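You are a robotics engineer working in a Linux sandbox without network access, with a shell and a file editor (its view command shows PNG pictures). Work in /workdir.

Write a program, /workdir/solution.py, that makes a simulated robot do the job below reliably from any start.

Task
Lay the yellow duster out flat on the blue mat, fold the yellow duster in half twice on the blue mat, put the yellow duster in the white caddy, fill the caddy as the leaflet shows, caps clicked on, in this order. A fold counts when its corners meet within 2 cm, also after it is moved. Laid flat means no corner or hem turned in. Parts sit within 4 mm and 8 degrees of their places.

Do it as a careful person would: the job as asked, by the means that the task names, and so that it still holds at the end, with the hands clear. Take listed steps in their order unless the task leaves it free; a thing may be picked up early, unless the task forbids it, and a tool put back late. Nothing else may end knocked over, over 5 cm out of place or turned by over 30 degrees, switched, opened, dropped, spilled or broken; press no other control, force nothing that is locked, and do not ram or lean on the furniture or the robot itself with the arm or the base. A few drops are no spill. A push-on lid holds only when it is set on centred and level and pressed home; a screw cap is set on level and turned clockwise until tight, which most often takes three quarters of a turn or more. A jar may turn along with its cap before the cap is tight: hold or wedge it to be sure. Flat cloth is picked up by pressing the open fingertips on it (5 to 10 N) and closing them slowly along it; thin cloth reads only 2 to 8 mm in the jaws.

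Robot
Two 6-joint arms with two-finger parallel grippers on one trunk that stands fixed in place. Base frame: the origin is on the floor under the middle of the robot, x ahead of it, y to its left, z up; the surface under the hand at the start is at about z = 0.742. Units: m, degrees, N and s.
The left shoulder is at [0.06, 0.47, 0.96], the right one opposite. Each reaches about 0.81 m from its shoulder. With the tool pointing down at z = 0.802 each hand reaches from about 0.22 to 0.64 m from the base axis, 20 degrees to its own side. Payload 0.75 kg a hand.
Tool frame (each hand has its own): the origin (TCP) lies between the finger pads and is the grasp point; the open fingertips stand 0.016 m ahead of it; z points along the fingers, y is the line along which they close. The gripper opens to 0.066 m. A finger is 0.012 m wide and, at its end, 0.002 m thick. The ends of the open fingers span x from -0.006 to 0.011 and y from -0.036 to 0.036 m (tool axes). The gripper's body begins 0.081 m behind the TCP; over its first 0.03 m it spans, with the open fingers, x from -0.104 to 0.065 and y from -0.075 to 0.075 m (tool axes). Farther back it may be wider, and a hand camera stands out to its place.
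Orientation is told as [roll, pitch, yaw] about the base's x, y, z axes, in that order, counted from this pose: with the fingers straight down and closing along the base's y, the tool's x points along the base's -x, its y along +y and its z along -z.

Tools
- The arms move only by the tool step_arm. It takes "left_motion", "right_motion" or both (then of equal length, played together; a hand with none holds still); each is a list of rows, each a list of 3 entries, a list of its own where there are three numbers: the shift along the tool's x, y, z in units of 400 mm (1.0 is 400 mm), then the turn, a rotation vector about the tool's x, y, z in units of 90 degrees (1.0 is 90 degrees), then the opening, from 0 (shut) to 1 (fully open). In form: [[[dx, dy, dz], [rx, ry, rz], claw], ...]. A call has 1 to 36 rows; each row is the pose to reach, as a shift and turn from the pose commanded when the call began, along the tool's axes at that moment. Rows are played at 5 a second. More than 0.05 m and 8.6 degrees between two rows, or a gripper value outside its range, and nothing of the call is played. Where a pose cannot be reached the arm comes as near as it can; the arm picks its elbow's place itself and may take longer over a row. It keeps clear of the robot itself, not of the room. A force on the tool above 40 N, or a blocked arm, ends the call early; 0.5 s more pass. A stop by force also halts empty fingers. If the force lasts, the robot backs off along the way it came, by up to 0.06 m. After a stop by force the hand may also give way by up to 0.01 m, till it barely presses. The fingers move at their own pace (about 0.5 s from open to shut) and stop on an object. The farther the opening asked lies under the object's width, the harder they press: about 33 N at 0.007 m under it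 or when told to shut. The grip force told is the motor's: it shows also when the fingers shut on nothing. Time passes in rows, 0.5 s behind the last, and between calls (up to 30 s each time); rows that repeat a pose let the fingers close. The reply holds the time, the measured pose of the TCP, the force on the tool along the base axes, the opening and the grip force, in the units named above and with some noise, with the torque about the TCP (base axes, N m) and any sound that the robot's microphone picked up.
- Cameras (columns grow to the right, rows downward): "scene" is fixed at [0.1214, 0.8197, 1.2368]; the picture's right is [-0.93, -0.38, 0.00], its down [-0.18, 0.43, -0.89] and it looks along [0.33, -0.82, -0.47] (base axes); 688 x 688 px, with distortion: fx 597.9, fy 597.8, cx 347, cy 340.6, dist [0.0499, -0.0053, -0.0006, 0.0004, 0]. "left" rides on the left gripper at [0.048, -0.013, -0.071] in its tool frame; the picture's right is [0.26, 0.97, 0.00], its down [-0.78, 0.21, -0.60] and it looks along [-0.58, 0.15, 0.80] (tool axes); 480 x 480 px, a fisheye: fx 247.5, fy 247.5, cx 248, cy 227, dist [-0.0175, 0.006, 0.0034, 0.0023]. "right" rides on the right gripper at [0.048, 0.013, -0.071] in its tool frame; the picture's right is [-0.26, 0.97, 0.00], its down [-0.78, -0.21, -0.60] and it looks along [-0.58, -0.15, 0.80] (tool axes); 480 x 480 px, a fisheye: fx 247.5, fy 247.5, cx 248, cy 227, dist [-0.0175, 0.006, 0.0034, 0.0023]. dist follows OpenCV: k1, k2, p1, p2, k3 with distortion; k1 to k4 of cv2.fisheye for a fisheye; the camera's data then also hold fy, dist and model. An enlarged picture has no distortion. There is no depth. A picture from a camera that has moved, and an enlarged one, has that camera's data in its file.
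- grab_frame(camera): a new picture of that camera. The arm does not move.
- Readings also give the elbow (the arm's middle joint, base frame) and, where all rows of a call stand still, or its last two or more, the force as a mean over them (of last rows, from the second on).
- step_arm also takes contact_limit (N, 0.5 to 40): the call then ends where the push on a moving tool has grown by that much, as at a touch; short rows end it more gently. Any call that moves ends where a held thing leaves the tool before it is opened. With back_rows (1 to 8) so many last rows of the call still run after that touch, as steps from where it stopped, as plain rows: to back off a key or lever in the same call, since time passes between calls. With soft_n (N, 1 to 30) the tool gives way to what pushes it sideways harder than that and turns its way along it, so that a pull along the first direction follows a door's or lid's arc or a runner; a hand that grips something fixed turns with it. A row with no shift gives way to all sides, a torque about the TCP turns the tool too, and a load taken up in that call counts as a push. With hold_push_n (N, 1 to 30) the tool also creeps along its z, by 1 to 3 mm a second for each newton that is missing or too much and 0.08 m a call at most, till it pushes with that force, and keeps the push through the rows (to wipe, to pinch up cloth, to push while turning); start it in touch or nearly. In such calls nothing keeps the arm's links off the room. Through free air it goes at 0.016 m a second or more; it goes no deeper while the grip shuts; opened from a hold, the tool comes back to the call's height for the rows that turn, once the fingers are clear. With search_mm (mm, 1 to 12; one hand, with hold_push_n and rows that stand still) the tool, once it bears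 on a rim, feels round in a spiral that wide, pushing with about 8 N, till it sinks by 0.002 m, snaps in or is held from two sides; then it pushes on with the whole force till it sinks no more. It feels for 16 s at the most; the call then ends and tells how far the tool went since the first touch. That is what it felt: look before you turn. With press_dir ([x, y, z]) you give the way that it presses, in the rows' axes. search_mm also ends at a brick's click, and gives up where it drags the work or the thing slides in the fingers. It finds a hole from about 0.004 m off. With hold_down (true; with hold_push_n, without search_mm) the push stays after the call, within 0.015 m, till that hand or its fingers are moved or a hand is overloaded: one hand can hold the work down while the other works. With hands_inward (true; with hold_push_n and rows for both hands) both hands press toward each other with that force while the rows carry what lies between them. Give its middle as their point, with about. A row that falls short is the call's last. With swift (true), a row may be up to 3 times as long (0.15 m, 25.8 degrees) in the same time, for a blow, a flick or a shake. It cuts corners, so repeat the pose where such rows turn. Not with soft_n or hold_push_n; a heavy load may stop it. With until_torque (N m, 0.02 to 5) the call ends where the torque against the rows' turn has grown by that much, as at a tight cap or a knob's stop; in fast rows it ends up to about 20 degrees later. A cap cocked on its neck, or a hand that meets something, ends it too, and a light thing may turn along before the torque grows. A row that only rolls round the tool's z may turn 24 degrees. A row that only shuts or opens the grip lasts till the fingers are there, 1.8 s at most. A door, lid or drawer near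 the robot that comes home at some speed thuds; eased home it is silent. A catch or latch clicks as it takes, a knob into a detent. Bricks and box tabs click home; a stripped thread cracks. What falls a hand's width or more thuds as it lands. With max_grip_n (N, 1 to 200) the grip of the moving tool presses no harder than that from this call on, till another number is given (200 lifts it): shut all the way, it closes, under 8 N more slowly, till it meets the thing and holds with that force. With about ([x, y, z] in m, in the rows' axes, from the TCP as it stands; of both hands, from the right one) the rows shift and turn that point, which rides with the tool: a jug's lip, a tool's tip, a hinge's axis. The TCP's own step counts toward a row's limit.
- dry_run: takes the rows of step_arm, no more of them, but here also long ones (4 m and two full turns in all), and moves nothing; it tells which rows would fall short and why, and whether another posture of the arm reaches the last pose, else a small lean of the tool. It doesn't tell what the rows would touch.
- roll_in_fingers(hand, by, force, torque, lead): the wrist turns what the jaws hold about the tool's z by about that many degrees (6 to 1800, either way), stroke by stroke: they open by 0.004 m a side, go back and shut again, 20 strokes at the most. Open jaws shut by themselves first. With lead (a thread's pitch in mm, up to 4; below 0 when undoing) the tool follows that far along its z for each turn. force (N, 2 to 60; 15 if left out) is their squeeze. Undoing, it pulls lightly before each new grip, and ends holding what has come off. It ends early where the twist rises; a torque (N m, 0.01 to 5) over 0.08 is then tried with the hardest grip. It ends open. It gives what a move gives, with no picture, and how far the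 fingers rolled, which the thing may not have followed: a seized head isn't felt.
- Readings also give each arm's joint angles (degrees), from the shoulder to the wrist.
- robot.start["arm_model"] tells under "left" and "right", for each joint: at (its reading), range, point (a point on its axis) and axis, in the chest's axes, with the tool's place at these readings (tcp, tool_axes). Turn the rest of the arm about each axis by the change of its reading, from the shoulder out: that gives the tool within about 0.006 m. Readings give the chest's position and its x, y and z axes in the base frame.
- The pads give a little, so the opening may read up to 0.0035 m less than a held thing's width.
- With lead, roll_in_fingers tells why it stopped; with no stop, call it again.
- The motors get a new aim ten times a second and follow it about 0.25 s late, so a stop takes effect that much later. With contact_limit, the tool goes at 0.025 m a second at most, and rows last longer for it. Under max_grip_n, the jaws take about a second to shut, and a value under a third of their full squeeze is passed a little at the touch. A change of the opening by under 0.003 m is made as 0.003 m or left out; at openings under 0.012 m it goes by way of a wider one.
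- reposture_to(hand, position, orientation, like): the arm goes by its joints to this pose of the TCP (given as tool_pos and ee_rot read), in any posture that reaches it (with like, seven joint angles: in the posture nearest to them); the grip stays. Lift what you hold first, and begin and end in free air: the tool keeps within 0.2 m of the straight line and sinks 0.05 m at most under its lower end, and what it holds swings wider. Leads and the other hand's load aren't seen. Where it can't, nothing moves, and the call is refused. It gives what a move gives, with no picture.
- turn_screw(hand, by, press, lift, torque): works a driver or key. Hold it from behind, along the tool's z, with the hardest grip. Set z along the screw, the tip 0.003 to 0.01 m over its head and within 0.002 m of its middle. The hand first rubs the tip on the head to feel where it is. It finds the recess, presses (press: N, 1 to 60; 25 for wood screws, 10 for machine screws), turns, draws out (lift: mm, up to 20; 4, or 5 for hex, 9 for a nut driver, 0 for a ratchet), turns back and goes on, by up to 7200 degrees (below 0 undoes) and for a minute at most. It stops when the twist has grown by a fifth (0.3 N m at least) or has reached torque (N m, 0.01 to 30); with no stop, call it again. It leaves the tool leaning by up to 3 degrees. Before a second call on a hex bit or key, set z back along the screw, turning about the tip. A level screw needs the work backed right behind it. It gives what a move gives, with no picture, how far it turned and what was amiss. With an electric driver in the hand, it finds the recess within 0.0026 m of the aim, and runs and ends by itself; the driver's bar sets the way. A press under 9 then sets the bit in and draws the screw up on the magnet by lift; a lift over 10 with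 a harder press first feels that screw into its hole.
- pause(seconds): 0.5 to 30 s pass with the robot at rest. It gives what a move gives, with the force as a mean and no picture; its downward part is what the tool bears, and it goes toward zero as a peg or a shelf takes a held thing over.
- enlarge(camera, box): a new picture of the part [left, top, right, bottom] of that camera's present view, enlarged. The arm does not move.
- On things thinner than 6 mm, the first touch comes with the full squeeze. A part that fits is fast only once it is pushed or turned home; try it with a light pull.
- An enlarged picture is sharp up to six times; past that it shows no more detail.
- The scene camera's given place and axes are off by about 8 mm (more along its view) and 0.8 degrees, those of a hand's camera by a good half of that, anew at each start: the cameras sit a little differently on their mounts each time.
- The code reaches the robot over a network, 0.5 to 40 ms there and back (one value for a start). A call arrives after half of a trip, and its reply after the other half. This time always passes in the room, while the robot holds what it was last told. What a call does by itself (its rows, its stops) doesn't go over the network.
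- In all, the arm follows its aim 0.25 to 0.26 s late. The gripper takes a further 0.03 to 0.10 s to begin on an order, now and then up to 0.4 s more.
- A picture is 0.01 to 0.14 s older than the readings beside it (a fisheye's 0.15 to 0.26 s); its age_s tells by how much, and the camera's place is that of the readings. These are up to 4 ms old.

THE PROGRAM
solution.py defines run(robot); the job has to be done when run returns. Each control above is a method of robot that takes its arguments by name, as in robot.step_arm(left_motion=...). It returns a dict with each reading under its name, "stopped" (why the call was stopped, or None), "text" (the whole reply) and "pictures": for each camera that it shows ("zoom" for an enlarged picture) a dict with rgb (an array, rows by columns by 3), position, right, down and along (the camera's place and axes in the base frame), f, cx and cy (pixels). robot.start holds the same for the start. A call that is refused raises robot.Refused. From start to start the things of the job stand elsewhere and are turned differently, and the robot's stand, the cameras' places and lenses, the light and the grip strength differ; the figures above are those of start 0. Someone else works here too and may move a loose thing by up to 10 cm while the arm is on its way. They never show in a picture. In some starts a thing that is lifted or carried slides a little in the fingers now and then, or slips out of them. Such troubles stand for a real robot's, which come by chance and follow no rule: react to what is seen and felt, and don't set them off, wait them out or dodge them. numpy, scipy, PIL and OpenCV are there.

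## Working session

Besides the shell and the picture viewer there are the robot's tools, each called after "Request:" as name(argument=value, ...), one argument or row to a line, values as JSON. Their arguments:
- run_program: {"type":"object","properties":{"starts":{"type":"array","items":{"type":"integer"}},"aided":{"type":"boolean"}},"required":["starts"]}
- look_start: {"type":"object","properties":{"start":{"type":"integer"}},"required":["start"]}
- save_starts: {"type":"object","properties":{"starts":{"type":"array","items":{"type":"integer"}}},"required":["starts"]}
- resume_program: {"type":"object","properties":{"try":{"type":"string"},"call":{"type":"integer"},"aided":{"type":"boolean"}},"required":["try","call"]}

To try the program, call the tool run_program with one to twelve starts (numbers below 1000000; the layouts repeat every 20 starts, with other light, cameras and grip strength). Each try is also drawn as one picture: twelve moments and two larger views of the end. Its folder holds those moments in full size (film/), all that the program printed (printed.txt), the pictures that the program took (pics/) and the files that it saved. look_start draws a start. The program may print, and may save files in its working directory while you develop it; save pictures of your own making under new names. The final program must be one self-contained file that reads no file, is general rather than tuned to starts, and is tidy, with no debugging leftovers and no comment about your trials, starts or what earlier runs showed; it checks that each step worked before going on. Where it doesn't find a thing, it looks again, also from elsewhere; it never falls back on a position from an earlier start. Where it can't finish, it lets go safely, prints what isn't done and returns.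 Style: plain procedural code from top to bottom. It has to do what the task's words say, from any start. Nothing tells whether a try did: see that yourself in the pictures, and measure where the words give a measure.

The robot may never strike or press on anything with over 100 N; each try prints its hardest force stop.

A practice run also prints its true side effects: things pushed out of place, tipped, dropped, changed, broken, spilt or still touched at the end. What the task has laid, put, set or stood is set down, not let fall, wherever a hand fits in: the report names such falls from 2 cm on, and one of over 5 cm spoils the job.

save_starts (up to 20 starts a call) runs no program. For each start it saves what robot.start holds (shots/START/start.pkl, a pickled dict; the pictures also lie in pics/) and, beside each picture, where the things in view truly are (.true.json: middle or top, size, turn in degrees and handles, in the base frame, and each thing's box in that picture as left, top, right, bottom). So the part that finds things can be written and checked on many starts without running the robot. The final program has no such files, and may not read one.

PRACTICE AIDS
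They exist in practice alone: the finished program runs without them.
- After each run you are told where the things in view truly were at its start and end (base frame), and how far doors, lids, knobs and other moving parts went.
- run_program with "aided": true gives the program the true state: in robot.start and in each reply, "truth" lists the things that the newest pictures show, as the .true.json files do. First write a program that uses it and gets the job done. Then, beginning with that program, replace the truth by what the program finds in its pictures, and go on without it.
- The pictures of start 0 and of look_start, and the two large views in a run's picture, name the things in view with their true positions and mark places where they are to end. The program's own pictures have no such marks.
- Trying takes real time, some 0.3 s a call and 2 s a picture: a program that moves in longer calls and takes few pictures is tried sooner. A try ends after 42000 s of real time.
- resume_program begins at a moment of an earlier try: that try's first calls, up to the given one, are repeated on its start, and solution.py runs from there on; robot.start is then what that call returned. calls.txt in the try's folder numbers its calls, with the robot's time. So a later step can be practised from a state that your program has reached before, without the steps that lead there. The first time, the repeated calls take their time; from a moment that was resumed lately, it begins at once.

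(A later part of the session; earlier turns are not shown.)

Request:
run_program(
  starts=[4800,4821,4842,4863,4884,4905,4926,4947,4968,4989,5010,5031],
  aided=true,
)

```text
start 4800: the program ran to its end; ended at 357 s after 230 calls; force stops 0; side effects: none; picture: runs/042_start4800/film.png
truly, at the start (base frame, m): yellow duster middle [0.327, 0.369, 0.758], its own corners [[0.385, 0.414, 0.741], [0.435, 0.328, 0.741], [0.224, 0.361, 0.745], [0.305, 0.459, 0.746]], 26% lying open; blue mat top [0.466, 0.01, 0.742], turned -90.0 degrees; white caddy top [0.419, -0.325, 0.745], turned -90.0 degrees; screen mist bottle middle [0.575, 0.375, 0.79], turned 123.0 degrees; swab tube middle [0.727, 0.25, 0.781], turned -96.0 degrees; lens brush middle [0.638, 0.394, 0.783], turned -24.0 degrees; air blower middle [0.509, 0.355, 0.797], turned -179.0 degrees; bottle cap middle [0.666, 0.273, 0.755], turned -170.0 degrees; tube cap middle [0.523, 0.292, 0.747], turned -34.0 degrees; white caddy middle [0.456, -0.325, 0.755], turned -90.0 degrees
truly, at the end (base frame, m): yellow duster middle [0.416, -0.334, 0.749], its own corners [[0.341, -0.257, 0.748], [0.344, -0.257, 0.755], [0.345, -0.257, 0.757], [0.343, -0.266, 0.747]], 27% lying open; blue mat top [0.466, 0.01, 0.742], turned -90.0 degrees; white caddy top [0.419, -0.325, 0.745], turned -90.0 degrees; screen mist bottle middle [0.575, 0.375, 0.79], turned 123.0 degrees; swab tube middle [0.727, 0.25, 0.781], turned -96.0 degrees; lens brush middle [0.638, 0.394, 0.783], turned -24.0 degrees; air blower middle [0.509, 0.355, 0.797], turned -179.0 degrees; bottle cap middle [0.666, 0.273, 0.755], turned -170.0 degrees; tube cap middle [0.523, 0.292, 0.747], turned -34.0 degrees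; white caddy middle [0.456, -0.325, 0.755], turned -90.0 degrees; green plug middle [0.312, -0.52, 0.745], turned -90.0 degrees; green lead middle [0.446, -0.52, 0.742]; orange plug middle [0.315, -0.565, 0.744], turned -90.0 degrees; orange lead middle [0.446, -0.565, 0.742]; green plug middle [0.58, -0.52, 0.745], turned -90.0 degrees; yellow plug middle [0.314, -0.61, 0.745], turned -90.0 degrees

start 4821: the program ran to its end; ended at 284 s after 194 calls; force stops 0; side effects: none; picture: runs/042_start4821/film.png
truly, at the start (base frame, m): yellow duster middle [0.426, 0.451, 0.761], its own corners [[0.469, 0.486, 0.741], [0.521, 0.429, 0.743], [0.393, 0.472, 0.794], [0.363, 0.538, 0.742]], 19% lying open; blue mat top [0.566, 0.11, 0.742], turned -90.0 degrees; white caddy top [0.519, -0.225, 0.745], turned -90.0 degrees; screen mist bottle middle [0.572, 0.397, 0.79], turned 58.0 degrees; swab tube middle [0.649, 0.429, 0.781], turned -156.0 degrees; lens brush middle [0.647, 0.492, 0.783], turned -173.0 degrees; air blower middle [0.758, 0.528, 0.797], turned -164.0 degrees; bottle cap middle [0.671, 0.367, 0.755], turned 152.0 degrees; tube cap middle [0.742, 0.429, 0.747], turned -61.0 degrees
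truly, at the end (base frame, m): yellow duster middle [0.446, 0.074, 0.746], its own corners [[0.372, 0.219, 0.745], [0.369, 0.225, 0.743], [0.374, -0.081, 0.743], [0.388, -0.081, 0.745]], 48% lying open; blue mat top [0.566, 0.11, 0.742], turned -90.0 degrees; white caddy top [0.519, -0.225, 0.745], turned -90.0 degrees; screen mist bottle middle [0.572, 0.397, 0.79], turned 58.0 degrees; swab tube middle [0.649, 0.429, 0.781], turned -156.0 degrees; lens brush middle [0.647, 0.492, 0.783], turned -173.0 degrees; air blower middle [0.758, 0.528, 0.797], turned -164.0 degrees; bottle cap middle [0.671, 0.367, 0.755], turned 152.0 degrees; tube cap middle [0.742, 0.429, 0.747], turned -61.0 degrees; white caddy middle [0.556, -0.225, 0.755], turned -90.0 degrees

start 4842: the program ran to its end; ended at 326 s after 214 calls; force stops 0; side effects: none; picture: runs/042_start4842/film.png
truly, at the start (base frame, m): yellow duster middle [0.333, 0.437, 0.762], its own corners [[0.374, 0.48, 0.741], [0.429, 0.407, 0.744], [0.313, 0.464, 0.794], [0.295, 0.524, 0.741]], 19% lying open; blue mat top [0.466, 0.11, 0.742], turned -90.0 degrees; white caddy top [0.419, -0.225, 0.745], turned -90.0 degrees; screen mist bottle middle [0.646, 0.475, 0.79], turned 6.0 degrees; swab tube middle [0.575, 0.372, 0.781], turned 16.0 degrees; lens brush middle [0.633, 0.334, 0.783], turned 28.0 degrees; air blower middle [0.488, 0.477, 0.797], turned 88.0 degrees; bottle cap middle [0.544, 0.458, 0.755], turned -107.0 degrees; tube cap middle [0.505, 0.374, 0.747], turned -125.0 degrees; white caddy middle [0.456, -0.225, 0.755], turned -90.0 degrees
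truly, at the end (base frame, m): yellow duster middle [0.411, -0.231, 0.75], its own corners [[0.33, -0.161, 0.753], [0.338, -0.157, 0.753], [0.336, -0.165, 0.746], [0.331, -0.161, 0.748]], 26% lying open; blue mat top [0.466, 0.11, 0.742], turned -90.0 degrees; white caddy top [0.419, -0.225, 0.745], turned -90.0 degrees; screen mist bottle middle [0.646, 0.475, 0.79], turned 6.0 degrees; swab tube middle [0.575, 0.372, 0.781], turned 16.0 degrees; lens brush middle [0.633, 0.334, 0.783], turned 28.0 degrees; air blower middle [0.488, 0.477, 0.797], turned 88.0 degrees; bottle cap middle [0.544, 0.458, 0.755], turned -107.0 degrees; tube cap middle [0.505, 0.374, 0.747], turned -125.0 degrees; white caddy middle [0.456, -0.225, 0.755], turned -90.0 degrees; green plug middle [0.312, -0.42, 0.745], turned -90.0 degrees; green lead middle [0.446, -0.421, 0.742]; orange plug middle [0.314, -0.465, 0.744], turned -90.0 degrees; orange lead middle [0.446, -0.465, 0.742]; yellow plug middle [0.314, -0.51, 0.745], turned -90.0 degrees; green plug middle [0.58, -0.42, 0.745], turned -90.0 degrees

start 4863: the program ran to its end; ended at 341 s after 240 calls; force stops 0; side effects: none; picture: runs/042_start4863/film.png
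truly, at the start (base frame, m): yellow duster middle [0.422, 0.28, 0.762], its own corners [[0.469, 0.311, 0.741], [0.525, 0.252, 0.741], [0.407, 0.3, 0.795], [0.402, 0.372, 0.741]], 20% lying open; blue mat top [0.566, -0.04, 0.742], turned -90.0 degrees; white caddy top [0.519, -0.375, 0.745], turned -90.0 degrees; screen mist bottle middle [0.756, 0.314, 0.79], turned -126.0 degrees; swab tube middle [0.642, 0.286, 0.781], turned -137.0 degrees; lens brush middle [0.555, 0.211, 0.783], turned -132.0 degrees; air blower middle [0.572, 0.415, 0.797], turned -18.0 degrees; bottle cap middle [0.634, 0.339, 0.755], turned -23.0 degrees; tube cap middle [0.559, 0.297, 0.747], turned -67.0 degrees; white caddy middle [0.556, -0.375, 0.755], turned -90.0 degrees
truly, at the end (base frame, m): yellow duster middle [0.516, -0.382, 0.75], its own corners [[0.434, -0.311, 0.746], [0.429, -0.309, 0.746], [0.442, -0.311, 0.76], [0.452, -0.312, 0.746]], 26% lying open; blue mat top [0.566, -0.04, 0.742], turned -90.0 degrees; white caddy top [0.519, -0.375, 0.745], turned -90.0 degrees; screen mist bottle middle [0.756, 0.314, 0.79], turned -126.0 degrees; swab tube middle [0.642, 0.286, 0.781], turned -137.0 degrees; lens brush middle [0.555, 0.211, 0.783], turned -132.0 degrees; air blower middle [0.572, 0.415, 0.797], turned -18.0 degrees; bottle cap middle [0.634, 0.339, 0.755], turned -23.0 degrees; tube cap middle [0.559, 0.297, 0.747], turned -67.0 degrees; white caddy middle [0.556, -0.375, 0.755], turned -90.0 degrees; green plug middle [0.412, -0.57, 0.745], turned -90.0 degrees; green lead middle [0.546, -0.571, 0.742]; orange plug middle [0.414, -0.615, 0.744], turned -90.0 degrees; orange lead middle [0.546, -0.615, 0.742]; green plug middle [0.68, -0.57, 0.745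], turned -90.0 degrees; yellow lead middle [0.546, -0.66, 0.742]

start 4884: the program ran to its end; ended at 254 s after 183 calls; force stops 0; side effects: none; picture: runs/042_start4884/film.png
truly, at the start (base frame, m): yellow duster middle [0.377, 0.344, 0.763], its own corners [[0.417, 0.397, 0.741], [0.472, 0.322, 0.741], [0.353, 0.367, 0.794], [0.338, 0.428, 0.741]], 18% lying open; blue mat top [0.516, 0.01, 0.742], turned -90.0 degrees; white caddy top [0.469, -0.325, 0.745], turned -90.0 degrees; screen mist bottle middle [0.608, 0.275, 0.79], turned 16.0 degrees; swab tube middle [0.449, 0.261, 0.781], turned 13.0 degrees; lens brush middle [0.52, 0.33, 0.783], turned -29.0 degrees; air blower middle [0.712, 0.345, 0.797], turned 56.0 degrees; bottle cap middle [0.636, 0.366, 0.755], turned 69.0 degrees; tube cap middle [0.582, 0.41, 0.747], turned -145.0 degrees; white caddy middle [0.506, -0.325, 0.755], turned -90.0 degrees
truly, at the end (base frame, m): yellow duster middle [0.403, -0.02, 0.744], its own corners [[0.323, 0.136, 0.745], [0.325, 0.134, 0.753], [0.341, -0.182, 0.748], [0.333, -0.182, 0.743]], 50% lying open; blue mat top [0.516, 0.01, 0.742], turned -90.0 degrees; white caddy top [0.469, -0.325, 0.745], turned -90.0 degrees; screen mist bottle middle [0.608, 0.275, 0.79], turned 16.0 degrees; swab tube middle [0.449, 0.261, 0.781], turned 13.0 degrees; lens brush middle [0.52, 0.33, 0.783], turned -29.0 degrees; air blower middle [0.712, 0.345, 0.797], turned 56.0 degrees; bottle cap middle [0.636, 0.366, 0.755], turned 69.0 degrees; tube cap middle [0.582, 0.41, 0.747], turned -145.0 degrees

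start 4905: the program ran to its end; ended at 203 s after 125 calls; force stops 0; side effects: none; picture: runs/042_start4905/film.png
truly, at the start (base frame, m): yellow duster middle [0.328, 0.459, 0.761], its own corners [[0.379, 0.502, 0.741], [0.421, 0.413, 0.741], [0.307, 0.471, 0.794], [0.296, 0.557, 0.741]], 21% lying open; blue mat top [0.466, 0.11, 0.742], turned -90.0 degrees; white caddy top [0.419, -0.225, 0.745], turned -90.0 degrees; screen mist bottle middle [0.716, 0.377, 0.79], turned 71.0 degrees; swab tube middle [0.51, 0.458, 0.781], turned 168.0 degrees; lens brush middle [0.666, 0.54, 0.783], turned -177.0 degrees; air blower middle [0.586, 0.384, 0.797], turned 1.0 degrees; bottle cap middle [0.57, 0.474, 0.755], turned -104.0 degrees; tube cap middle [0.454, 0.386, 0.747], turned -93.0 degrees; white caddy middle [0.456, -0.225, 0.755], turned -90.0 degrees
truly, at the end (base frame, m): yellow duster middle [0.391, 0.081, 0.745], its own corners [[0.296, 0.235, 0.745], [0.354, 0.244, 0.743], [0.332, -0.072, 0.751], [0.308, -0.083, 0.743]], 55% lying open; blue mat top [0.466, 0.11, 0.742], turned -90.0 degrees; white caddy top [0.419, -0.225, 0.745], turned -90.0 degrees; screen mist bottle middle [0.716, 0.377, 0.79], turned 71.0 degrees; swab tube middle [0.51, 0.458, 0.781], turned 168.0 degrees; lens brush middle [0.666, 0.54, 0.783], turned -177.0 degrees; air blower middle [0.586, 0.384, 0.797], turned 1.0 degrees; bottle cap middle [0.57, 0.474, 0.755], turned -104.0 degrees; tube cap middle [0.454, 0.386, 0.747], turned -93.0 degrees; white caddy middle [0.456, -0.225, 0.755], turned -90.0 degrees

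start 4926: the program ran to its end; ended at 305 s after 204 calls; force stops 0; side effects: none; picture: runs/042_start4926/film.png
truly, at the start (base frame, m): yellow duster middle [0.377, 0.298, 0.763], its own corners [[0.417, 0.361, 0.741], [0.469, 0.269, 0.741], [0.351, 0.322, 0.791], [0.288, 0.343, 0.741]], 20% lying open; blue mat top [0.516, -0.04, 0.742], turned -90.0 degrees; white caddy top [0.469, -0.375, 0.745], turned -90.0 degrees; screen mist bottle middle [0.701, 0.258, 0.79], turned -175.0 degrees; swab tube middle [0.556, 0.229, 0.781], turned -33.0 degrees; lens brush middle [0.522, 0.295, 0.783], turned -158.0 degrees; air blower middle [0.624, 0.234, 0.797], turned -145.0 degrees; bottle cap middle [0.701, 0.357, 0.755], turned 58.0 degrees; tube cap middle [0.592, 0.299, 0.747], turned -160.0 degrees; white caddy middle [0.506, -0.375, 0.755], turned -90.0 degrees
truly, at the end (base frame, m): yellow duster middle [0.46, -0.387, 0.75], its own corners [[0.366, -0.323, 0.746], [0.379, -0.321, 0.753], [0.395, -0.321, 0.746], [0.376, -0.322, 0.746]], 27% lying open; blue mat top [0.516, -0.04, 0.742], turned -90.0 degrees; white caddy top [0.469, -0.375, 0.745], turned -90.0 degrees; screen mist bottle middle [0.701, 0.258, 0.79], turned -175.0 degrees; swab tube middle [0.556, 0.229, 0.781], turned -33.0 degrees; lens brush middle [0.522, 0.295, 0.783], turned -158.0 degrees; air blower middle [0.624, 0.234, 0.797], turned -145.0 degrees; bottle cap middle [0.701, 0.357, 0.755], turned 58.0 degrees; tube cap middle [0.592, 0.299, 0.747], turned -160.0 degrees; white caddy middle [0.506, -0.375, 0.755], turned -90.0 degrees; green plug middle [0.362, -0.57, 0.745], turned -90.0 degrees; green lead middle [0.496, -0.571, 0.742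]; orange plug middle [0.364, -0.615, 0.744], turned -90.0 degrees; orange lead middle [0.496, -0.615, 0.742]; green plug middle [0.63, -0.57, 0.745], turned -90.0 degrees; yellow lead middle [0.496, -0.66, 0.742]

start 4947: the program ran to its end; ended at 251 s after 175 calls; force stops 0; side effects: none; picture: runs/042_start4947/film.png
truly, at the start (base frame, m): yellow duster middle [0.335, 0.326, 0.76], its own corners [[0.4, 0.357, 0.741], [0.457, 0.298, 0.75], [0.268, 0.33, 0.741], [0.336, 0.38, 0.754]], 25% lying open; blue mat top [0.466, 0.01, 0.742], turned -90.0 degrees; white caddy top [0.419, -0.325, 0.745], turned -90.0 degrees; screen mist bottle middle [0.484, 0.277, 0.79], turned 171.0 degrees; swab tube middle [0.519, 0.389, 0.781], turned -162.0 degrees; lens brush middle [0.679, 0.234, 0.783], turned -170.0 degrees; air blower middle [0.573, 0.282, 0.797], turned -75.0 degrees; bottle cap middle [0.709, 0.373, 0.755], turned -32.0 degrees; tube cap middle [0.576, 0.376, 0.747], turned -62.0 degrees; white caddy middle [0.456, -0.325, 0.755], turned -90.0 degrees
truly, at the end (base frame, m): yellow duster middle [0.387, -0.023, 0.745], its own corners [[0.305, 0.135, 0.743], [0.306, 0.126, 0.747], [0.332, -0.188, 0.749], [0.316, -0.184, 0.743]], 51% lying open; blue mat top [0.466, 0.01, 0.742], turned -90.0 degrees; white caddy top [0.419, -0.325, 0.745], turned -90.0 degrees; screen mist bottle middle [0.484, 0.277, 0.79], turned 171.0 degrees; swab tube middle [0.519, 0.389, 0.781], turned -162.0 degrees; lens brush middle [0.679, 0.234, 0.783], turned -170.0 degrees; air blower middle [0.573, 0.282, 0.797], turned -75.0 degrees; bottle cap middle [0.709, 0.373, 0.755], turned -32.0 degrees; tube cap middle [0.576,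 0.376, 0.747], turned -62.0 degrees

start 4968: the program ran to its end; ended at 309 s after 206 calls; force stops 0; side effects: none; picture: runs/042_start4968/film.png
truly, at the start (base frame, m): yellow duster middle [0.329, 0.267, 0.76], its own corners [[0.38, 0.299, 0.741], [0.428, 0.242, 0.743], [0.284, 0.29, 0.787], [0.293, 0.365, 0.741]], 20% lying open; blue mat top [0.466, -0.09, 0.742], turned -90.0 degrees; white caddy top [0.419, -0.425, 0.745], turned -90.0 degrees; screen mist bottle middle [0.674, 0.309, 0.79], turned 121.0 degrees; swab tube middle [0.469, 0.2, 0.781], turned 88.0 degrees; lens brush middle [0.621, 0.323, 0.783], turned -102.0 degrees; air blower middle [0.604, 0.249, 0.797], turned 89.0 degrees; bottle cap middle [0.714, 0.254, 0.755], turned -151.0 degrees; tube cap middle [0.583, 0.164, 0.747], turned -101.0 degrees
truly, at the end (base frame, m): yellow duster middle [0.414, -0.432, 0.749], its own corners [[0.338, -0.358, 0.748], [0.34, -0.354, 0.754], [0.338, -0.356, 0.755], [0.344, -0.361, 0.746]], 27% lying open; blue mat top [0.466, -0.09, 0.742], turned -90.0 degrees; white caddy top [0.419, -0.425, 0.745], turned -90.0 degrees; screen mist bottle middle [0.674, 0.309, 0.79], turned 121.0 degrees; swab tube middle [0.469, 0.2, 0.781], turned 88.0 degrees; lens brush middle [0.621, 0.323, 0.783], turned -102.0 degrees; air blower middle [0.604, 0.249, 0.797], turned 89.0 degrees; tube cap middle [0.583, 0.164, 0.747], turned -101.0 degrees; white caddy middle [0.456, -0.425, 0.755], turned -90.0 degrees; green plug middle [0.312, -0.62, 0.745], turned -90.0 degrees; green lead middle [0.446, -0.62, 0.742]; orange plug middle [0.315, -0.665, 0.744], turned -90.0 degrees; orange lead middle [0.446, -0.665,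 0.742]; green plug middle [0.58, -0.62, 0.745], turned -90.0 degrees; yellow plug middle [0.314, -0.71, 0.745], turned -90.0 degrees; yellow lead middle [0.446, -0.71, 0.742]

start 4989: the program ran to its end; ended at 328 s after 228 calls; force stops 0; side effects: none; picture: runs/042_start4989/film.png
truly, at the start (base frame, m): yellow duster middle [0.384, 0.365, 0.762], its own corners [[0.45, 0.443, 0.742], [0.481, 0.326, 0.741], [0.329, 0.384, 0.778], [0.327, 0.454, 0.741]], 21% lying open; blue mat top [0.516, 0.01, 0.742], turned -90.0 degrees; white caddy top [0.469, -0.325, 0.745], turned -90.0 degrees; screen mist bottle middle [0.621, 0.29, 0.79], turned 157.0 degrees; swab tube middle [0.716, 0.288, 0.781], turned 123.0 degrees; lens brush middle [0.511, 0.352, 0.783], turned 109.0 degrees; air blower middle [0.696, 0.416, 0.797], turned 129.0 degrees; bottle cap middle [0.605, 0.409, 0.755], turned 113.0 degrees; tube cap middle [0.543, 0.305, 0.747], turned -71.0 degrees
truly, at the end (base frame, m): yellow duster middle [0.466, -0.304, 0.75], its own corners [[0.389, -0.222, 0.755], [0.41, -0.222, 0.77], [0.377, -0.259, 0.756], [0.392, -0.226, 0.751]], 27% lying open; blue mat top [0.516, 0.01, 0.742], turned -90.0 degrees; white caddy top [0.469, -0.325, 0.745], turned -90.0 degrees; screen mist bottle middle [0.621, 0.29, 0.79], turned 157.0 degrees; swab tube middle [0.716, 0.288, 0.781], turned 123.0 degrees; lens brush middle [0.511, 0.352, 0.783], turned 109.0 degrees; air blower middle [0.696, 0.416, 0.797], turned 129.0 degrees; bottle cap middle [0.605, 0.409, 0.755], turned 113.0 degrees; tube cap middle [0.543, 0.305, 0.747], turned -71.0 degrees; white caddy middle [0.506, -0.325, 0.755], turned -90.0 degrees; green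 lead middle [0.496, -0.521, 0.742]; orange lead middle [0.496, -0.565, 0.742]; green plug middle [0.63, -0.52, 0.745], turned -90.0 degrees; yellow lead middle [0.496, -0.61, 0.742]; orange plug middle [0.627, -0.565, 0.744], turned -90.0 degrees

start 5010: the program ran to its end; ended at 346 s after 240 calls; force stops 0; side effects: none; picture: runs/042_start5010/film.png
truly, at the start (base frame, m): yellow duster middle [0.339, 0.316, 0.761], its own corners [[0.393, 0.376, 0.741], [0.432, 0.293, 0.742], [0.309, 0.338, 0.79], [0.257, 0.388, 0.741]], 19% lying open; blue mat top [0.466, 0.01, 0.742], turned -90.0 degrees; white caddy top [0.419, -0.325, 0.745], turned -90.0 degrees; screen mist bottle middle [0.544, 0.328, 0.79], turned 39.0 degrees; swab tube middle [0.539, 0.439, 0.781], turned -131.0 degrees; lens brush middle [0.731, 0.357, 0.783], turned 142.0 degrees; air blower middle [0.645, 0.288, 0.797], turned -89.0 degrees; bottle cap middle [0.459, 0.354, 0.755], turned 55.0 degrees; tube cap middle [0.663, 0.444, 0.747], turned -121.0 degrees; white caddy middle [0.456, -0.325, 0.755], turned -90.0 degrees
truly, at the end (base frame, m): yellow duster middle [0.418, -0.328, 0.749], its own corners [[0.347, -0.248, 0.751], [0.344, -0.251, 0.749], [0.342, -0.251, 0.748], [0.347, -0.256, 0.746]], 25% lying open; blue mat top [0.466, 0.01, 0.742], turned -90.0 degrees; white caddy top [0.419, -0.325, 0.745], turned -90.0 degrees; screen mist bottle middle [0.544, 0.328, 0.79], turned 39.0 degrees; swab tube middle [0.539, 0.439, 0.781], turned -131.0 degrees; lens brush middle [0.731, 0.357, 0.783], turned 142.0 degrees; air blower middle [0.645, 0.288, 0.797], turned -89.0 degrees; bottle cap middle [0.46, 0.353, 0.755], turned 55.0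 degrees; tube cap middle [0.663, 0.444, 0.747], turned -121.0 degrees; white caddy middle [0.456, -0.325, 0.755], turned -90.0 degrees; green plug middle [0.312, -0.52, 0.745], turned -90.0 degrees; green lead middle [0.446, -0.521, 0.742]; orange plug middle [0.314, -0.565, 0.744], turned -90.0 degrees; orange lead middle [0.446, -0.565, 0.742]; green plug middle [0.58, -0.52, 0.745], turned -90.0 degrees; yellow plug middle [0.314, -0.61, 0.745], turned -90.0 degrees

start 5031: the program ran to its end; ended at 372 s after 257 calls; force stops 0; side effects: none; picture: runs/042_start5031/film.png
truly, at the start (base frame, m): yellow duster middle [0.325, 0.344, 0.763], its own corners [[0.373, 0.376, 0.741], [0.424, 0.306, 0.741], [0.303, 0.36, 0.794], [0.317, 0.434, 0.741]], 19% lying open; blue mat top [0.466, 0.01, 0.742], turned -90.0 degrees; white caddy top [0.419, -0.325, 0.745], turned -90.0 degrees; screen mist bottle middle [0.464, 0.29, 0.79], turned 123.0 degrees; swab tube middle [0.701, 0.357, 0.781], turned -54.0 degrees; lens brush middle [0.715, 0.269, 0.783], turned -92.0 degrees; air blower middle [0.58, 0.289, 0.797], turned -60.0 degrees; bottle cap middle [0.376, 0.449, 0.755], turned 59.0 degrees; tube cap middle [0.518, 0.386, 0.747], turned 56.0 degrees; white caddy middle [0.456, -0.325, 0.755], turned -90.0 degrees
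truly, at the end (base frame, m): yellow duster middle [0.412, -0.318, 0.752], its own corners [[0.316, -0.254, 0.753], [0.333, -0.243, 0.751], [0.325, -0.276, 0.757], [0.35, -0.245, 0.747]], 26% lying open; blue mat top [0.466, 0.01, 0.742], turned -90.0 degrees; white caddy top [0.419, -0.325, 0.745], turned -90.0 degrees; screen mist bottle middle [0.464, 0.29, 0.79], turned 123.0 degrees; swab tube middle [0.701, 0.357, 0.781], turned -54.0 degrees; lens brush middle [0.715, 0.269, 0.783], turned -92.0 degrees; air blower middle [0.58, 0.289, 0.797], turned -60.0 degrees; bottle cap middle [0.376, 0.449, 0.755], turned 59.0 degrees; tube cap middle [0.518, 0.386, 0.747], turned 56.0 degrees; white caddy middle [0.456, -0.325, 0.755], turned -90.0 degrees; green plug middle [0.312, -0.52, 0.745], turned -90.0 degrees; green lead middle [0.446, -0.521, 0.742]; orange plug middle [0.314, -0.565, 0.744], turned -90.0 degrees; orange lead middle [0.446, -0.565, 0.742]; yellow plug middle [0.314, -0.61, 0.745], turned -90.0 degrees; green plug middle [0.58, -0.52, 0.745], turned -90.0 degrees
```

Request:
run_program(
  starts=[5052,5073,5094,5115,5136,5157,5179,5182,5205,5232,5241,5263],
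  aided=true,
)

```text
start 5052: the program ran to its end; ended at 295 s after 200 calls; force stops 0; side effects: none; picture: runs/043_start5052/film.png
truly, at the start (base frame, m): yellow duster middle [0.324, 0.448, 0.757], its own corners [[0.375, 0.491, 0.741], [0.434, 0.437, 0.741], [0.258, 0.448, 0.741], [0.286, 0.546, 0.741]], 26% lying open; blue mat top [0.466, 0.11, 0.742], turned -90.0 degrees; white caddy top [0.419, -0.225, 0.745], turned -90.0 degrees; screen mist bottle middle [0.476, 0.442, 0.79], turned -44.0 degrees; swab tube middle [0.631, 0.5, 0.781], turned 171.0 degrees; lens brush middle [0.702, 0.44, 0.783], turned -3.0 degrees; air blower middle [0.565, 0.443, 0.797], turned -157.0 degrees; bottle cap middle [0.733, 0.329, 0.755], turned 178.0 degrees; tube cap middle [0.553, 0.359, 0.747], turned -178.0 degrees; white caddy middle [0.456, -0.225, 0.755], turned -90.0 degrees
truly, at the end (base frame, m): yellow duster middle [0.391, 0.085, 0.745], its own corners [[0.306, -0.061, 0.749], [0.343, 0.242, 0.749], [0.328, 0.25, 0.753], [0.297, -0.062, 0.751]], 52% lying open; blue mat top [0.466, 0.11, 0.742], turned -90.0 degrees; white caddy top [0.419, -0.225, 0.745], turned -90.0 degrees; screen mist bottle middle [0.476, 0.442, 0.79], turned -44.0 degrees; swab tube middle [0.631, 0.5, 0.781], turned 171.0 degrees; lens brush middle [0.702, 0.44, 0.783], turned -3.0 degrees; air blower middle [0.565, 0.443, 0.797], turned -157.0 degrees; bottle cap middle [0.733, 0.329, 0.755], turned 178.0 degrees; tube cap middle [0.553, 0.359, 0.747], turned -178.0 degrees; white caddy middle [0.456, -0.225, 0.755], turned -90.0 degrees

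start 5073: the program ran to its end; ended at 300 s after 202 calls; force stops 0; side effects: none; picture: runs/043_start5073/film.png
truly, at the start (base frame, m): yellow duster middle [0.328, 0.327, 0.764], its own corners [[0.377, 0.401, 0.741], [0.425, 0.31, 0.744], [0.326, 0.356, 0.798], [0.309, 0.413, 0.741]], 19% lying open; blue mat top [0.466, 0.01, 0.742], turned -90.0 degrees; white caddy top [0.419, -0.325, 0.745], turned -90.0 degrees; screen mist bottle middle [0.534, 0.283, 0.79], turned 88.0 degrees; swab tube middle [0.594, 0.273, 0.781], turned -105.0 degrees; lens brush middle [0.483, 0.314, 0.783], turned -111.0 degrees; air blower middle [0.532, 0.375, 0.797], turned 111.0 degrees; bottle cap middle [0.677, 0.417, 0.755], turned -26.0 degrees; tube cap middle [0.474, 0.258, 0.747], turned -78.0 degrees; white caddy middle [0.456, -0.325, 0.755], turned -90.0 degrees
truly, at the end (base frame, m): yellow duster middle [0.413, -0.327, 0.749], its own corners [[0.34, -0.248, 0.747], [0.348, -0.246, 0.748], [0.347, -0.247, 0.756], [0.345, -0.253, 0.746]], 26% lying open; blue mat top [0.466, 0.01, 0.742], turned -90.0 degrees; white caddy top [0.419, -0.325, 0.745], turned -90.0 degrees; screen mist bottle middle [0.534, 0.283, 0.79], turned 88.0 degrees; swab tube middle [0.594, 0.273, 0.781], turned -105.0 degrees; lens brush middle [0.483, 0.314, 0.783], turned -111.0 degrees; air blower middle [0.532, 0.375, 0.797], turned 111.0 degrees; bottle cap middle [0.677, 0.417, 0.755], turned -26.0 degrees; tube cap middle [0.474, 0.258, 0.747], turned -78.0 degrees; white caddy middle [0.456, -0.325, 0.755], turned -90.0 degrees; green plug middle [0.312, -0.52, 0.745], turned -90.0 degrees; green lead middle [0.446, -0.52, 0.742]; orange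 plug middle [0.315, -0.565, 0.744], turned -90.0 degrees; orange lead middle [0.446, -0.565, 0.742]; green plug middle [0.58, -0.52, 0.745], turned -90.0 degrees; yellow plug middle [0.314, -0.61, 0.745], turned -90.0 degrees

start 5094: the program ran to its end; ended at 288 s after 185 calls; force stops 0; side effects: none; picture: runs/043_start5094/film.png
truly, at the start (base frame, m): yellow duster middle [0.344, 0.231, 0.762], its own corners [[0.392, 0.272, 0.741], [0.441, 0.188, 0.741], [0.317, 0.243, 0.795], [0.328, 0.332, 0.741]], 21% lying open; blue mat top [0.466, -0.09, 0.742], turned -90.0 degrees; white caddy top [0.419, -0.425, 0.745], turned -90.0 degrees; screen mist bottle middle [0.552, 0.344, 0.79], turned -71.0 degrees; swab tube middle [0.777, 0.228, 0.781], turned 135.0 degrees; lens brush middle [0.6, 0.192, 0.783], turned -119.0 degrees; air blower middle [0.486, 0.246, 0.797], turned -171.0 degrees; bottle cap middle [0.696, 0.239, 0.755], turned -151.0 degrees; tube cap middle [0.609, 0.275, 0.747], turned -159.0 degrees; white caddy middle [0.456, -0.425, 0.755], turned -90.0 degrees
truly, at the end (base frame, m): yellow duster middle [0.414, -0.43, 0.749], its own corners [[0.344, -0.351, 0.748], [0.337, -0.351, 0.747], [0.34, -0.353, 0.76], [0.348, -0.357, 0.746]], 27% lying open; blue mat top [0.466, -0.09, 0.742], turned -90.0 degrees; white caddy top [0.419, -0.425, 0.745], turned -90.0 degrees; screen mist bottle middle [0.552, 0.344, 0.79], turned -71.0 degrees; swab tube middle [0.777, 0.228, 0.781], turned 135.0 degrees; lens brush middle [0.6, 0.192, 0.783], turned -119.0 degrees; air blower middle [0.486, 0.246, 0.797], turned -171.0 degrees; tube cap middle [0.609, 0.275, 0.747], turned -159.0 degrees; white caddy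 middle [0.456, -0.425, 0.755], turned -90.0 degrees; green plug middle [0.312, -0.62, 0.745], turned -90.0 degrees; green lead middle [0.446, -0.621, 0.742]; orange plug middle [0.314, -0.665, 0.744], turned -90.0 degrees; orange lead middle [0.446, -0.665, 0.742]; green plug middle [0.58, -0.62, 0.745], turned -90.0 degrees; yellow plug middle [0.314, -0.71, 0.745], turned -90.0 degrees; yellow lead middle [0.446, -0.71, 0.742]

start 5115: the program ran to its end; ended at 448 s after 291 calls; force stops 0; side effects: none; picture: runs/043_start5115/film.png
truly, at the start (base frame, m): yellow duster middle [0.335, 0.323, 0.762], its own corners [[0.385, 0.4, 0.741], [0.427, 0.294, 0.741], [0.332, 0.324, 0.807], [0.294, 0.427, 0.741]], 21% lying open; blue mat top [0.466, 0.01, 0.742], turned -90.0 degrees; white caddy top [0.419, -0.325, 0.745], turned -90.0 degrees; screen mist bottle middle [0.547, 0.267, 0.79], turned -59.0 degrees; swab tube middle [0.545, 0.331, 0.781], turned -157.0 degrees; lens brush middle [0.698, 0.268, 0.783], turned -11.0 degrees; air blower middle [0.758, 0.343, 0.797], turned -178.0 degrees; bottle cap middle [0.449, 0.411, 0.755], turned -84.0 degrees; tube cap middle [0.496, 0.32, 0.747], turned 6.0 degrees; white caddy middle [0.456, -0.325, 0.755], turned -90.0 degrees
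truly, at the end (base frame, m): yellow duster middle [0.418, -0.339, 0.749], its own corners [[0.345, -0.261, 0.746], [0.381, -0.266, 0.746], [0.343, -0.267, 0.75], [0.316, -0.27, 0.754]], 30% lying open; blue mat top [0.466, 0.01, 0.742], turned -90.0 degrees; white caddy top [0.419, -0.325, 0.745], turned -90.0 degrees; screen mist bottle middle [0.547, 0.267, 0.79], turned -59.0 degrees; swab tube middle [0.545, 0.331, 0.781], turned -157.0 degrees; lens brush middle [0.698, 0.268, 0.783], turned -11.0 degrees; air blower middle [0.758, 0.343, 0.797], turned -178.0 degrees; bottle cap middle [0.45, 0.411, 0.755], turned -84.0 degrees; tube cap middle [0.496, 0.32, 0.747], turned 6.0 degrees; white caddy middle [0.456, -0.325, 0.755], turned -90.0 degrees; green lead middle [0.446, -0.521, 0.742]; green plug middle [0.312, -0.52, 0.745], turned -90.0 degrees; green plug middle [0.58, -0.52, 0.745], turned -90.0 degrees

start 5136: the program ran to its end; ended at 321 s after 202 calls; force stops 0; side effects: none; picture: runs/043_start5136/film.png
truly, at the start (base frame, m): yellow duster middle [0.351, 0.332, 0.759], its own corners [[0.44, 0.402, 0.741], [0.457, 0.309, 0.741], [0.337, 0.359, 0.792], [0.289, 0.402, 0.742]], 22% lying open; blue mat top [0.466, 0.01, 0.742], turned -90.0 degrees; white caddy top [0.419, -0.325, 0.745], turned -90.0 degrees; screen mist bottle middle [0.709, 0.268, 0.79], turned 113.0 degrees; swab tube middle [0.54, 0.338, 0.781], turned -140.0 degrees; lens brush middle [0.66, 0.33, 0.783], turned 100.0 degrees; air blower middle [0.738, 0.378, 0.797], turned 80.0 degrees; bottle cap middle [0.554, 0.266, 0.755], turned -39.0 degrees; tube cap middle [0.474, 0.388, 0.747], turned 137.0 degrees; white caddy middle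 [0.456, -0.325, 0.755], turned -90.0 degrees
truly, at the end (base frame, m): yellow duster middle [0.458, -0.005, 0.744], its own corners [[0.611, -0.158, 0.748], [0.302, -0.16, 0.743], [0.303, 0.151, 0.753], [0.599, 0.147, 0.764]], 96% lying open; blue mat top [0.466, 0.01, 0.742], turned -90.0 degrees; white caddy top [0.419, -0.325, 0.745], turned -90.0 degrees; screen mist bottle middle [0.709, 0.268, 0.79], turned 113.0 degrees; swab tube middle [0.54, 0.338, 0.781], turned -140.0 degrees; lens brush middle [0.66, 0.33, 0.783], turned 100.0 degrees; air blower middle [0.738, 0.378, 0.797], turned 80.0 degrees; bottle cap middle [0.554, 0.266, 0.755], turned -39.0 degrees; tube cap middle [0.474, 0.388, 0.747], turned 137.0 degrees; white caddy middle [0.456, -0.325, 0.755], turned -90.0 degrees
<run_path>.GiveUp: the duster does not lie flat

start 5157: the program ran to its end; ended at 334 s after 213 calls; force stops 0; side effects: none; picture: runs/043_start5157/film.png
truly, at the start (base frame, m): yellow duster middle [0.367, 0.277, 0.766], its own corners [[0.42, 0.317, 0.741], [0.464, 0.243, 0.741], [0.327, 0.285, 0.802], [0.314, 0.368, 0.741]], 20% lying open; blue mat top [0.516, -0.04, 0.742], turned -90.0 degrees; white caddy top [0.469, -0.375, 0.745], turned -90.0 degrees; screen mist bottle middle [0.608, 0.233, 0.79], turned -59.0 degrees; swab tube middle [0.736, 0.234, 0.781], turned -174.0 degrees; lens brush middle [0.691, 0.312, 0.783], turned 100.0 degrees; air blower middle [0.528, 0.382, 0.797], turned 180.0 degrees; bottle cap middle [0.498, 0.298, 0.755], turned -40.0 degrees; tube cap middle [0.668, 0.263, 0.747], turned 102.0 degrees; white caddy middle [0.506, -0.375, 0.755], turned -90.0 degrees
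truly, at the end (base frame, m): yellow duster middle [0.406, -0.069, 0.744], its own corners [[0.337, -0.229, 0.743], [0.325, 0.09, 0.743], [0.324, 0.083, 0.75], [0.348, -0.232, 0.753]], 51% lying open; blue mat top [0.516, -0.04, 0.742], turned -90.0 degrees; white caddy top [0.469, -0.375, 0.745], turned -90.0 degrees; screen mist bottle middle [0.608, 0.233, 0.79], turned -59.0 degrees; swab tube middle [0.736, 0.234, 0.781], turned -174.0 degrees; lens brush middle [0.691, 0.312, 0.783], turned 100.0 degrees; air blower middle [0.528, 0.382, 0.797], turned 180.0 degrees; bottle cap middle [0.498, 0.298, 0.755], turned -40.0 degrees; tube cap middle [0.668, 0.263, 0.747], turned 102.0 degrees

start 5179: the program ran to its end; ended at 320 s after 230 calls; force stops 0; side effects: none; picture: runs/043_start5179/film.png
truly, at the start (base frame, m): yellow duster middle [0.394, 0.329, 0.758], its own corners [[0.465, 0.402, 0.741], [0.51, 0.319, 0.741], [0.327, 0.32, 0.741], [0.37, 0.417, 0.741]], 27% lying open; blue mat top [0.516, 0.01, 0.742], turned -90.0 degrees; white caddy top [0.469, -0.325, 0.745], turned -90.0 degrees; screen mist bottle middle [0.748, 0.285, 0.79], turned 86.0 degrees; swab tube middle [0.784, 0.387, 0.781], turned 178.0 degrees; lens brush middle [0.451, 0.441, 0.783], turned -15.0 degrees; air blower middle [0.543, 0.404, 0.797], turned -31.0 degrees; bottle cap middle [0.726, 0.35, 0.755], turned 53.0 degrees; tube cap middle [0.676, 0.254, 0.747], turned 93.0 degrees
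truly, at the end (base frame, m): yellow duster middle [0.463, -0.336, 0.749], its own corners [[0.385, -0.268, 0.747], [0.38, -0.265, 0.748], [0.385, -0.263, 0.751], [0.39, -0.267, 0.746]], 26% lying open; blue mat top [0.516, 0.01, 0.742], turned -90.0 degrees; white caddy top [0.469, -0.325, 0.745], turned -90.0 degrees; screen mist bottle middle [0.748, 0.285, 0.79], turned 86.0 degrees; swab tube middle [0.784, 0.387, 0.781], turned 178.0 degrees; lens brush middle [0.451, 0.441, 0.783], turned -15.0 degrees; air blower middle [0.543, 0.404, 0.797], turned -31.0 degrees; tube cap middle [0.676, 0.254, 0.747], turned 93.0 degrees; white caddy middle [0.506, -0.325, 0.755], turned -90.0 degrees; green plug middle [0.362, -0.52, 0.745], turned -90.0 degrees; green lead middle [0.496, -0.521, 0.742]; orange plug middle [0.364, -0.565, 0.744], turned -90.0 degrees; orange lead middle [0.496, -0.565, 0.742]; green plug middle [0.63, -0.52, 0.745], turned -90.0 degrees; yellow lead middle [0.496, -0.61, 0.742]; orange plug middle [0.627, -0.565, 0.744], turned -90.0 degrees

start 5182: the program ran to its end; ended at 301 s after 199 calls; force stops 0; side effects: none; picture: runs/043_start5182/film.png
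truly, at the start (base frame, m): yellow duster middle [0.333, 0.437, 0.762], its own corners [[0.374, 0.48, 0.741], [0.429, 0.407, 0.744], [0.313, 0.464, 0.794], [0.295, 0.524, 0.741]], 19% lying open; blue mat top [0.466, 0.11, 0.742], turned -90.0 degrees; white caddy top [0.419, -0.225, 0.745], turned -90.0 degrees; screen mist bottle middle [0.646, 0.475, 0.79], turned 6.0 degrees; swab tube middle [0.575, 0.372, 0.781], turned 16.0 degrees; lens brush middle [0.633, 0.334, 0.783], turned 28.0 degrees; air blower middle [0.488, 0.477, 0.797], turned 88.0 degrees; bottle cap middle [0.544, 0.458, 0.755], turned -107.0 degrees; tube cap middle [0.505, 0.374, 0.747], turned -125.0 degrees; white caddy middle [0.456, -0.225, 0.755], turned -90.0 degrees
truly, at the end (base frame, m): yellow duster middle [0.416, -0.22, 0.75], its own corners [[0.352, -0.133, 0.746], [0.341, -0.149, 0.753], [0.338, -0.154, 0.746], [0.337, -0.147, 0.751]], 26% lying open; blue mat top [0.466, 0.11, 0.742], turned -90.0 degrees; white caddy top [0.419, -0.225, 0.745], turned -90.0 degrees; screen mist bottle middle [0.646, 0.475, 0.79], turned 6.0 degrees; swab tube middle [0.575, 0.372, 0.781], turned 16.0 degrees; lens brush middle [0.633, 0.334, 0.783], turned 28.0 degrees; air blower middle [0.488, 0.477, 0.797], turned 88.0 degrees; bottle cap middle [0.544, 0.458, 0.755], turned -107.0 degrees; tube cap middle [0.505, 0.374, 0.747], turned -125.0 degrees; white caddy middle [0.456, -0.225, 0.755], turned -90.0 degrees; green plug middle [0.312, -0.42, 0.745], turned -90.0 degrees; green lead middle [0.446, -0.421, 0.742]; orange plug middle [0.314, -0.465, 0.744], turned -90.0 degrees; orange lead middle [0.446, -0.465, 0.742]; green plug middle [0.58, -0.42, 0.745], turned -90.0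 degrees; yellow lead middle [0.446, -0.51, 0.742]

start 5205: the program ran to its end; ended at 339 s after 196 calls; force stops 0; side effects: none; picture: runs/043_start5205/film.png
truly, at the start (base frame, m): yellow duster middle [0.328, 0.459, 0.761], its own corners [[0.379, 0.502, 0.741], [0.421, 0.413, 0.741], [0.307, 0.471, 0.794], [0.296, 0.557, 0.741]], 21% lying open; blue mat top [0.466, 0.11, 0.742], turned -90.0 degrees; white caddy top [0.419, -0.225, 0.745], turned -90.0 degrees; screen mist bottle middle [0.716, 0.377, 0.79], turned 71.0 degrees; swab tube middle [0.51, 0.458, 0.781], turned 168.0 degrees; lens brush middle [0.666, 0.54, 0.783], turned -177.0 degrees; air blower middle [0.586, 0.384, 0.797], turned 1.0 degrees; bottle cap middle [0.57, 0.474, 0.755], turned -104.0 degrees; tube cap middle [0.454, 0.386, 0.747], turned -93.0 degrees; white caddy middle [0.456, -0.225, 0.755], turned -90.0 degrees
truly, at the end (base frame, m): yellow duster middle [0.507, 0.112, 0.747], its own corners [[0.583, 0.237, 0.751], [0.377, 0.244, 0.768], [0.353, -0.029, 0.752], [0.615, -0.029, 0.76]], 78% lying open; blue mat top [0.466, 0.11, 0.742], turned -90.0 degrees; white caddy top [0.419, -0.225, 0.745], turned -90.0 degrees; screen mist bottle middle [0.716, 0.377, 0.79], turned 71.0 degrees; swab tube middle [0.51, 0.458, 0.781], turned 168.0 degrees; lens brush middle [0.666, 0.54, 0.783], turned -177.0 degrees; air blower middle [0.586, 0.384, 0.797], turned 1.0 degrees; bottle cap middle [0.57, 0.474, 0.755], turned -104.0 degrees; tube cap middle [0.454, 0.386, 0.747], turned -93.0 degrees; white caddy middle [0.456, -0.225, 0.755], turned -90.0 degrees
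<run_path>.GiveUp: the duster does not lie flat

start 5232: the program ran to its end; ended at 369 s after 252 calls; force stops 0; side effects: none; picture: runs/043_start5232/film.png
truly, at the start (base frame, m): yellow duster middle [0.324, 0.448, 0.757], its own corners [[0.375, 0.491, 0.741], [0.434, 0.437, 0.741], [0.258, 0.448, 0.741], [0.285, 0.546, 0.741]], 26% lying open; blue mat top [0.466, 0.11, 0.742], turned -90.0 degrees; white caddy top [0.419, -0.225, 0.745], turned -90.0 degrees; screen mist bottle middle [0.476, 0.442, 0.79], turned -44.0 degrees; swab tube middle [0.631, 0.5, 0.781], turned 171.0 degrees; lens brush middle [0.702, 0.44, 0.783], turned -3.0 degrees; air blower middle [0.565, 0.443, 0.797], turned -157.0 degrees; bottle cap middle [0.733, 0.329, 0.755], turned 178.0 degrees; tube cap middle [0.553, 0.359, 0.747], turned -178.0 degrees; white caddy middle [0.456, -0.225, 0.755], turned -90.0 degrees
truly, at the end (base frame, m): yellow duster middle [0.418, -0.23, 0.749], its own corners [[0.348, -0.152, 0.76], [0.345, -0.152, 0.75], [0.342, -0.154, 0.746], [0.342, -0.163, 0.746]], 27% lying open; blue mat top [0.466, 0.11, 0.742], turned -90.0 degrees; white caddy top [0.419, -0.225, 0.745], turned -90.0 degrees; screen mist bottle middle [0.476, 0.442, 0.79], turned -44.0 degrees; swab tube middle [0.631, 0.5, 0.781], turned 171.0 degrees; lens brush middle [0.702, 0.44, 0.783], turned -3.0 degrees; air blower middle [0.565, 0.443, 0.797], turned -157.0 degrees; bottle cap middle [0.733, 0.329, 0.755], turned 178.0 degrees; tube cap middle [0.553, 0.359, 0.747], turned -178.0 degrees; white caddy middle [0.456, -0.225, 0.755], turned -90.0 degrees; green plug middle [0.312, -0.42, 0.745], turned -90.0 degrees; green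 lead middle [0.446, -0.42, 0.742]; orange lead middle [0.446, -0.465, 0.742]; green plug middle [0.58, -0.42, 0.745], turned -90.0 degrees; yellow lead middle [0.446, -0.51, 0.742]; orange plug middle [0.577, -0.465, 0.744], turned -90.0 degrees

start 5241: the program ran to its end; ended at 345 s after 240 calls; force stops 0; side effects: none; picture: runs/043_start5241/film.png
truly, at the start (base frame, m): yellow duster middle [0.426, 0.451, 0.761], its own corners [[0.469, 0.486, 0.741], [0.521, 0.429, 0.743], [0.393, 0.472, 0.794], [0.363, 0.538, 0.742]], 19% lying open; blue mat top [0.566, 0.11, 0.742], turned -90.0 degrees; white caddy top [0.519, -0.225, 0.745], turned -90.0 degrees; screen mist bottle middle [0.572, 0.397, 0.79], turned 58.0 degrees; swab tube middle [0.649, 0.429, 0.781], turned -156.0 degrees; lens brush middle [0.647, 0.492, 0.783], turned -173.0 degrees; air blower middle [0.758, 0.528, 0.797], turned -164.0 degrees; bottle cap middle [0.671, 0.367, 0.755], turned 152.0 degrees; tube cap middle [0.742, 0.429, 0.747], turned -61.0 degrees; white caddy middle [0.556, -0.225, 0.755], turned -90.0 degrees
truly, at the end (base frame, m): yellow duster middle [0.511, -0.228, 0.75], its own corners [[0.457, -0.131, 0.746], [0.438, -0.156, 0.75], [0.424, -0.171, 0.746], [0.422, -0.169, 0.749]], 28% lying open; blue mat top [0.566, 0.11, 0.742], turned -90.0 degrees; white caddy top [0.519, -0.225, 0.745], turned -90.0 degrees; screen mist bottle middle [0.572, 0.397, 0.79], turned 58.0 degrees; swab tube middle [0.649, 0.429, 0.781], turned -156.0 degrees; lens brush middle [0.647, 0.492, 0.783], turned -173.0 degrees; air blower middle [0.758, 0.528, 0.797], turned -164.0 degrees; bottle cap middle [0.671, 0.367, 0.755], turned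 152.0 degrees; tube cap middle [0.742, 0.429, 0.747], turned -61.0 degrees; white caddy middle [0.556, -0.225, 0.755], turned -90.0 degrees; green lead middle [0.546, -0.421, 0.742]; orange lead middle [0.546, -0.465, 0.742]; green plug middle [0.68, -0.42, 0.745], turned -90.0 degrees; yellow lead middle [0.546, -0.51, 0.742]; orange plug middle [0.677, -0.465, 0.744], turned -90.0 degrees; yellow plug middle [0.678, -0.51, 0.745], turned -90.0 degrees

start 5263: the program ran to its end; ended at 324 s after 207 calls; force stops 0; side effects: none; picture: runs/043_start5263/film.png
truly, at the start (base frame, m): yellow duster middle [0.422, 0.28, 0.762], its own corners [[0.469, 0.311, 0.741], [0.525, 0.252, 0.741], [0.407, 0.3, 0.795], [0.402, 0.372, 0.741]], 20% lying open; blue mat top [0.566, -0.04, 0.742], turned -90.0 degrees; white caddy top [0.519, -0.375, 0.745], turned -90.0 degrees; screen mist bottle middle [0.756, 0.314, 0.79], turned -126.0 degrees; swab tube middle [0.642, 0.286, 0.781], turned -137.0 degrees; lens brush middle [0.555, 0.211, 0.783], turned -132.0 degrees; air blower middle [0.572, 0.415, 0.797], turned -18.0 degrees; bottle cap middle [0.634, 0.339, 0.755], turned -23.0 degrees; tube cap middle [0.559, 0.297, 0.747], turned -67.0 degrees
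truly, at the end (base frame, m): yellow duster middle [0.524, -0.056, 0.743], its own corners [[0.365, 0.098, 0.75], [0.679, 0.102, 0.743], [0.68, -0.214, 0.743], [0.367, -0.213, 0.743]], 99% lying open; blue mat top [0.566, -0.04, 0.742], turned -90.0 degrees; white caddy top [0.519, -0.375, 0.745], turned -90.0 degrees; screen mist bottle middle [0.756, 0.314, 0.79], turned -126.0 degrees; swab tube middle [0.642, 0.286, 0.781], turned -137.0 degrees; lens brush middle [0.555, 0.211, 0.783], turned -132.0 degrees; air blower middle [0.572, 0.415, 0.797], turned -18.0 degrees; bottle cap middle [0.634, 0.339, 0.755], turned -23.0 degrees; tube cap middle [0.559, 0.297, 0.747], turned -67.0 degrees
<run_path>.GiveUp: the duster does not lie flat
```

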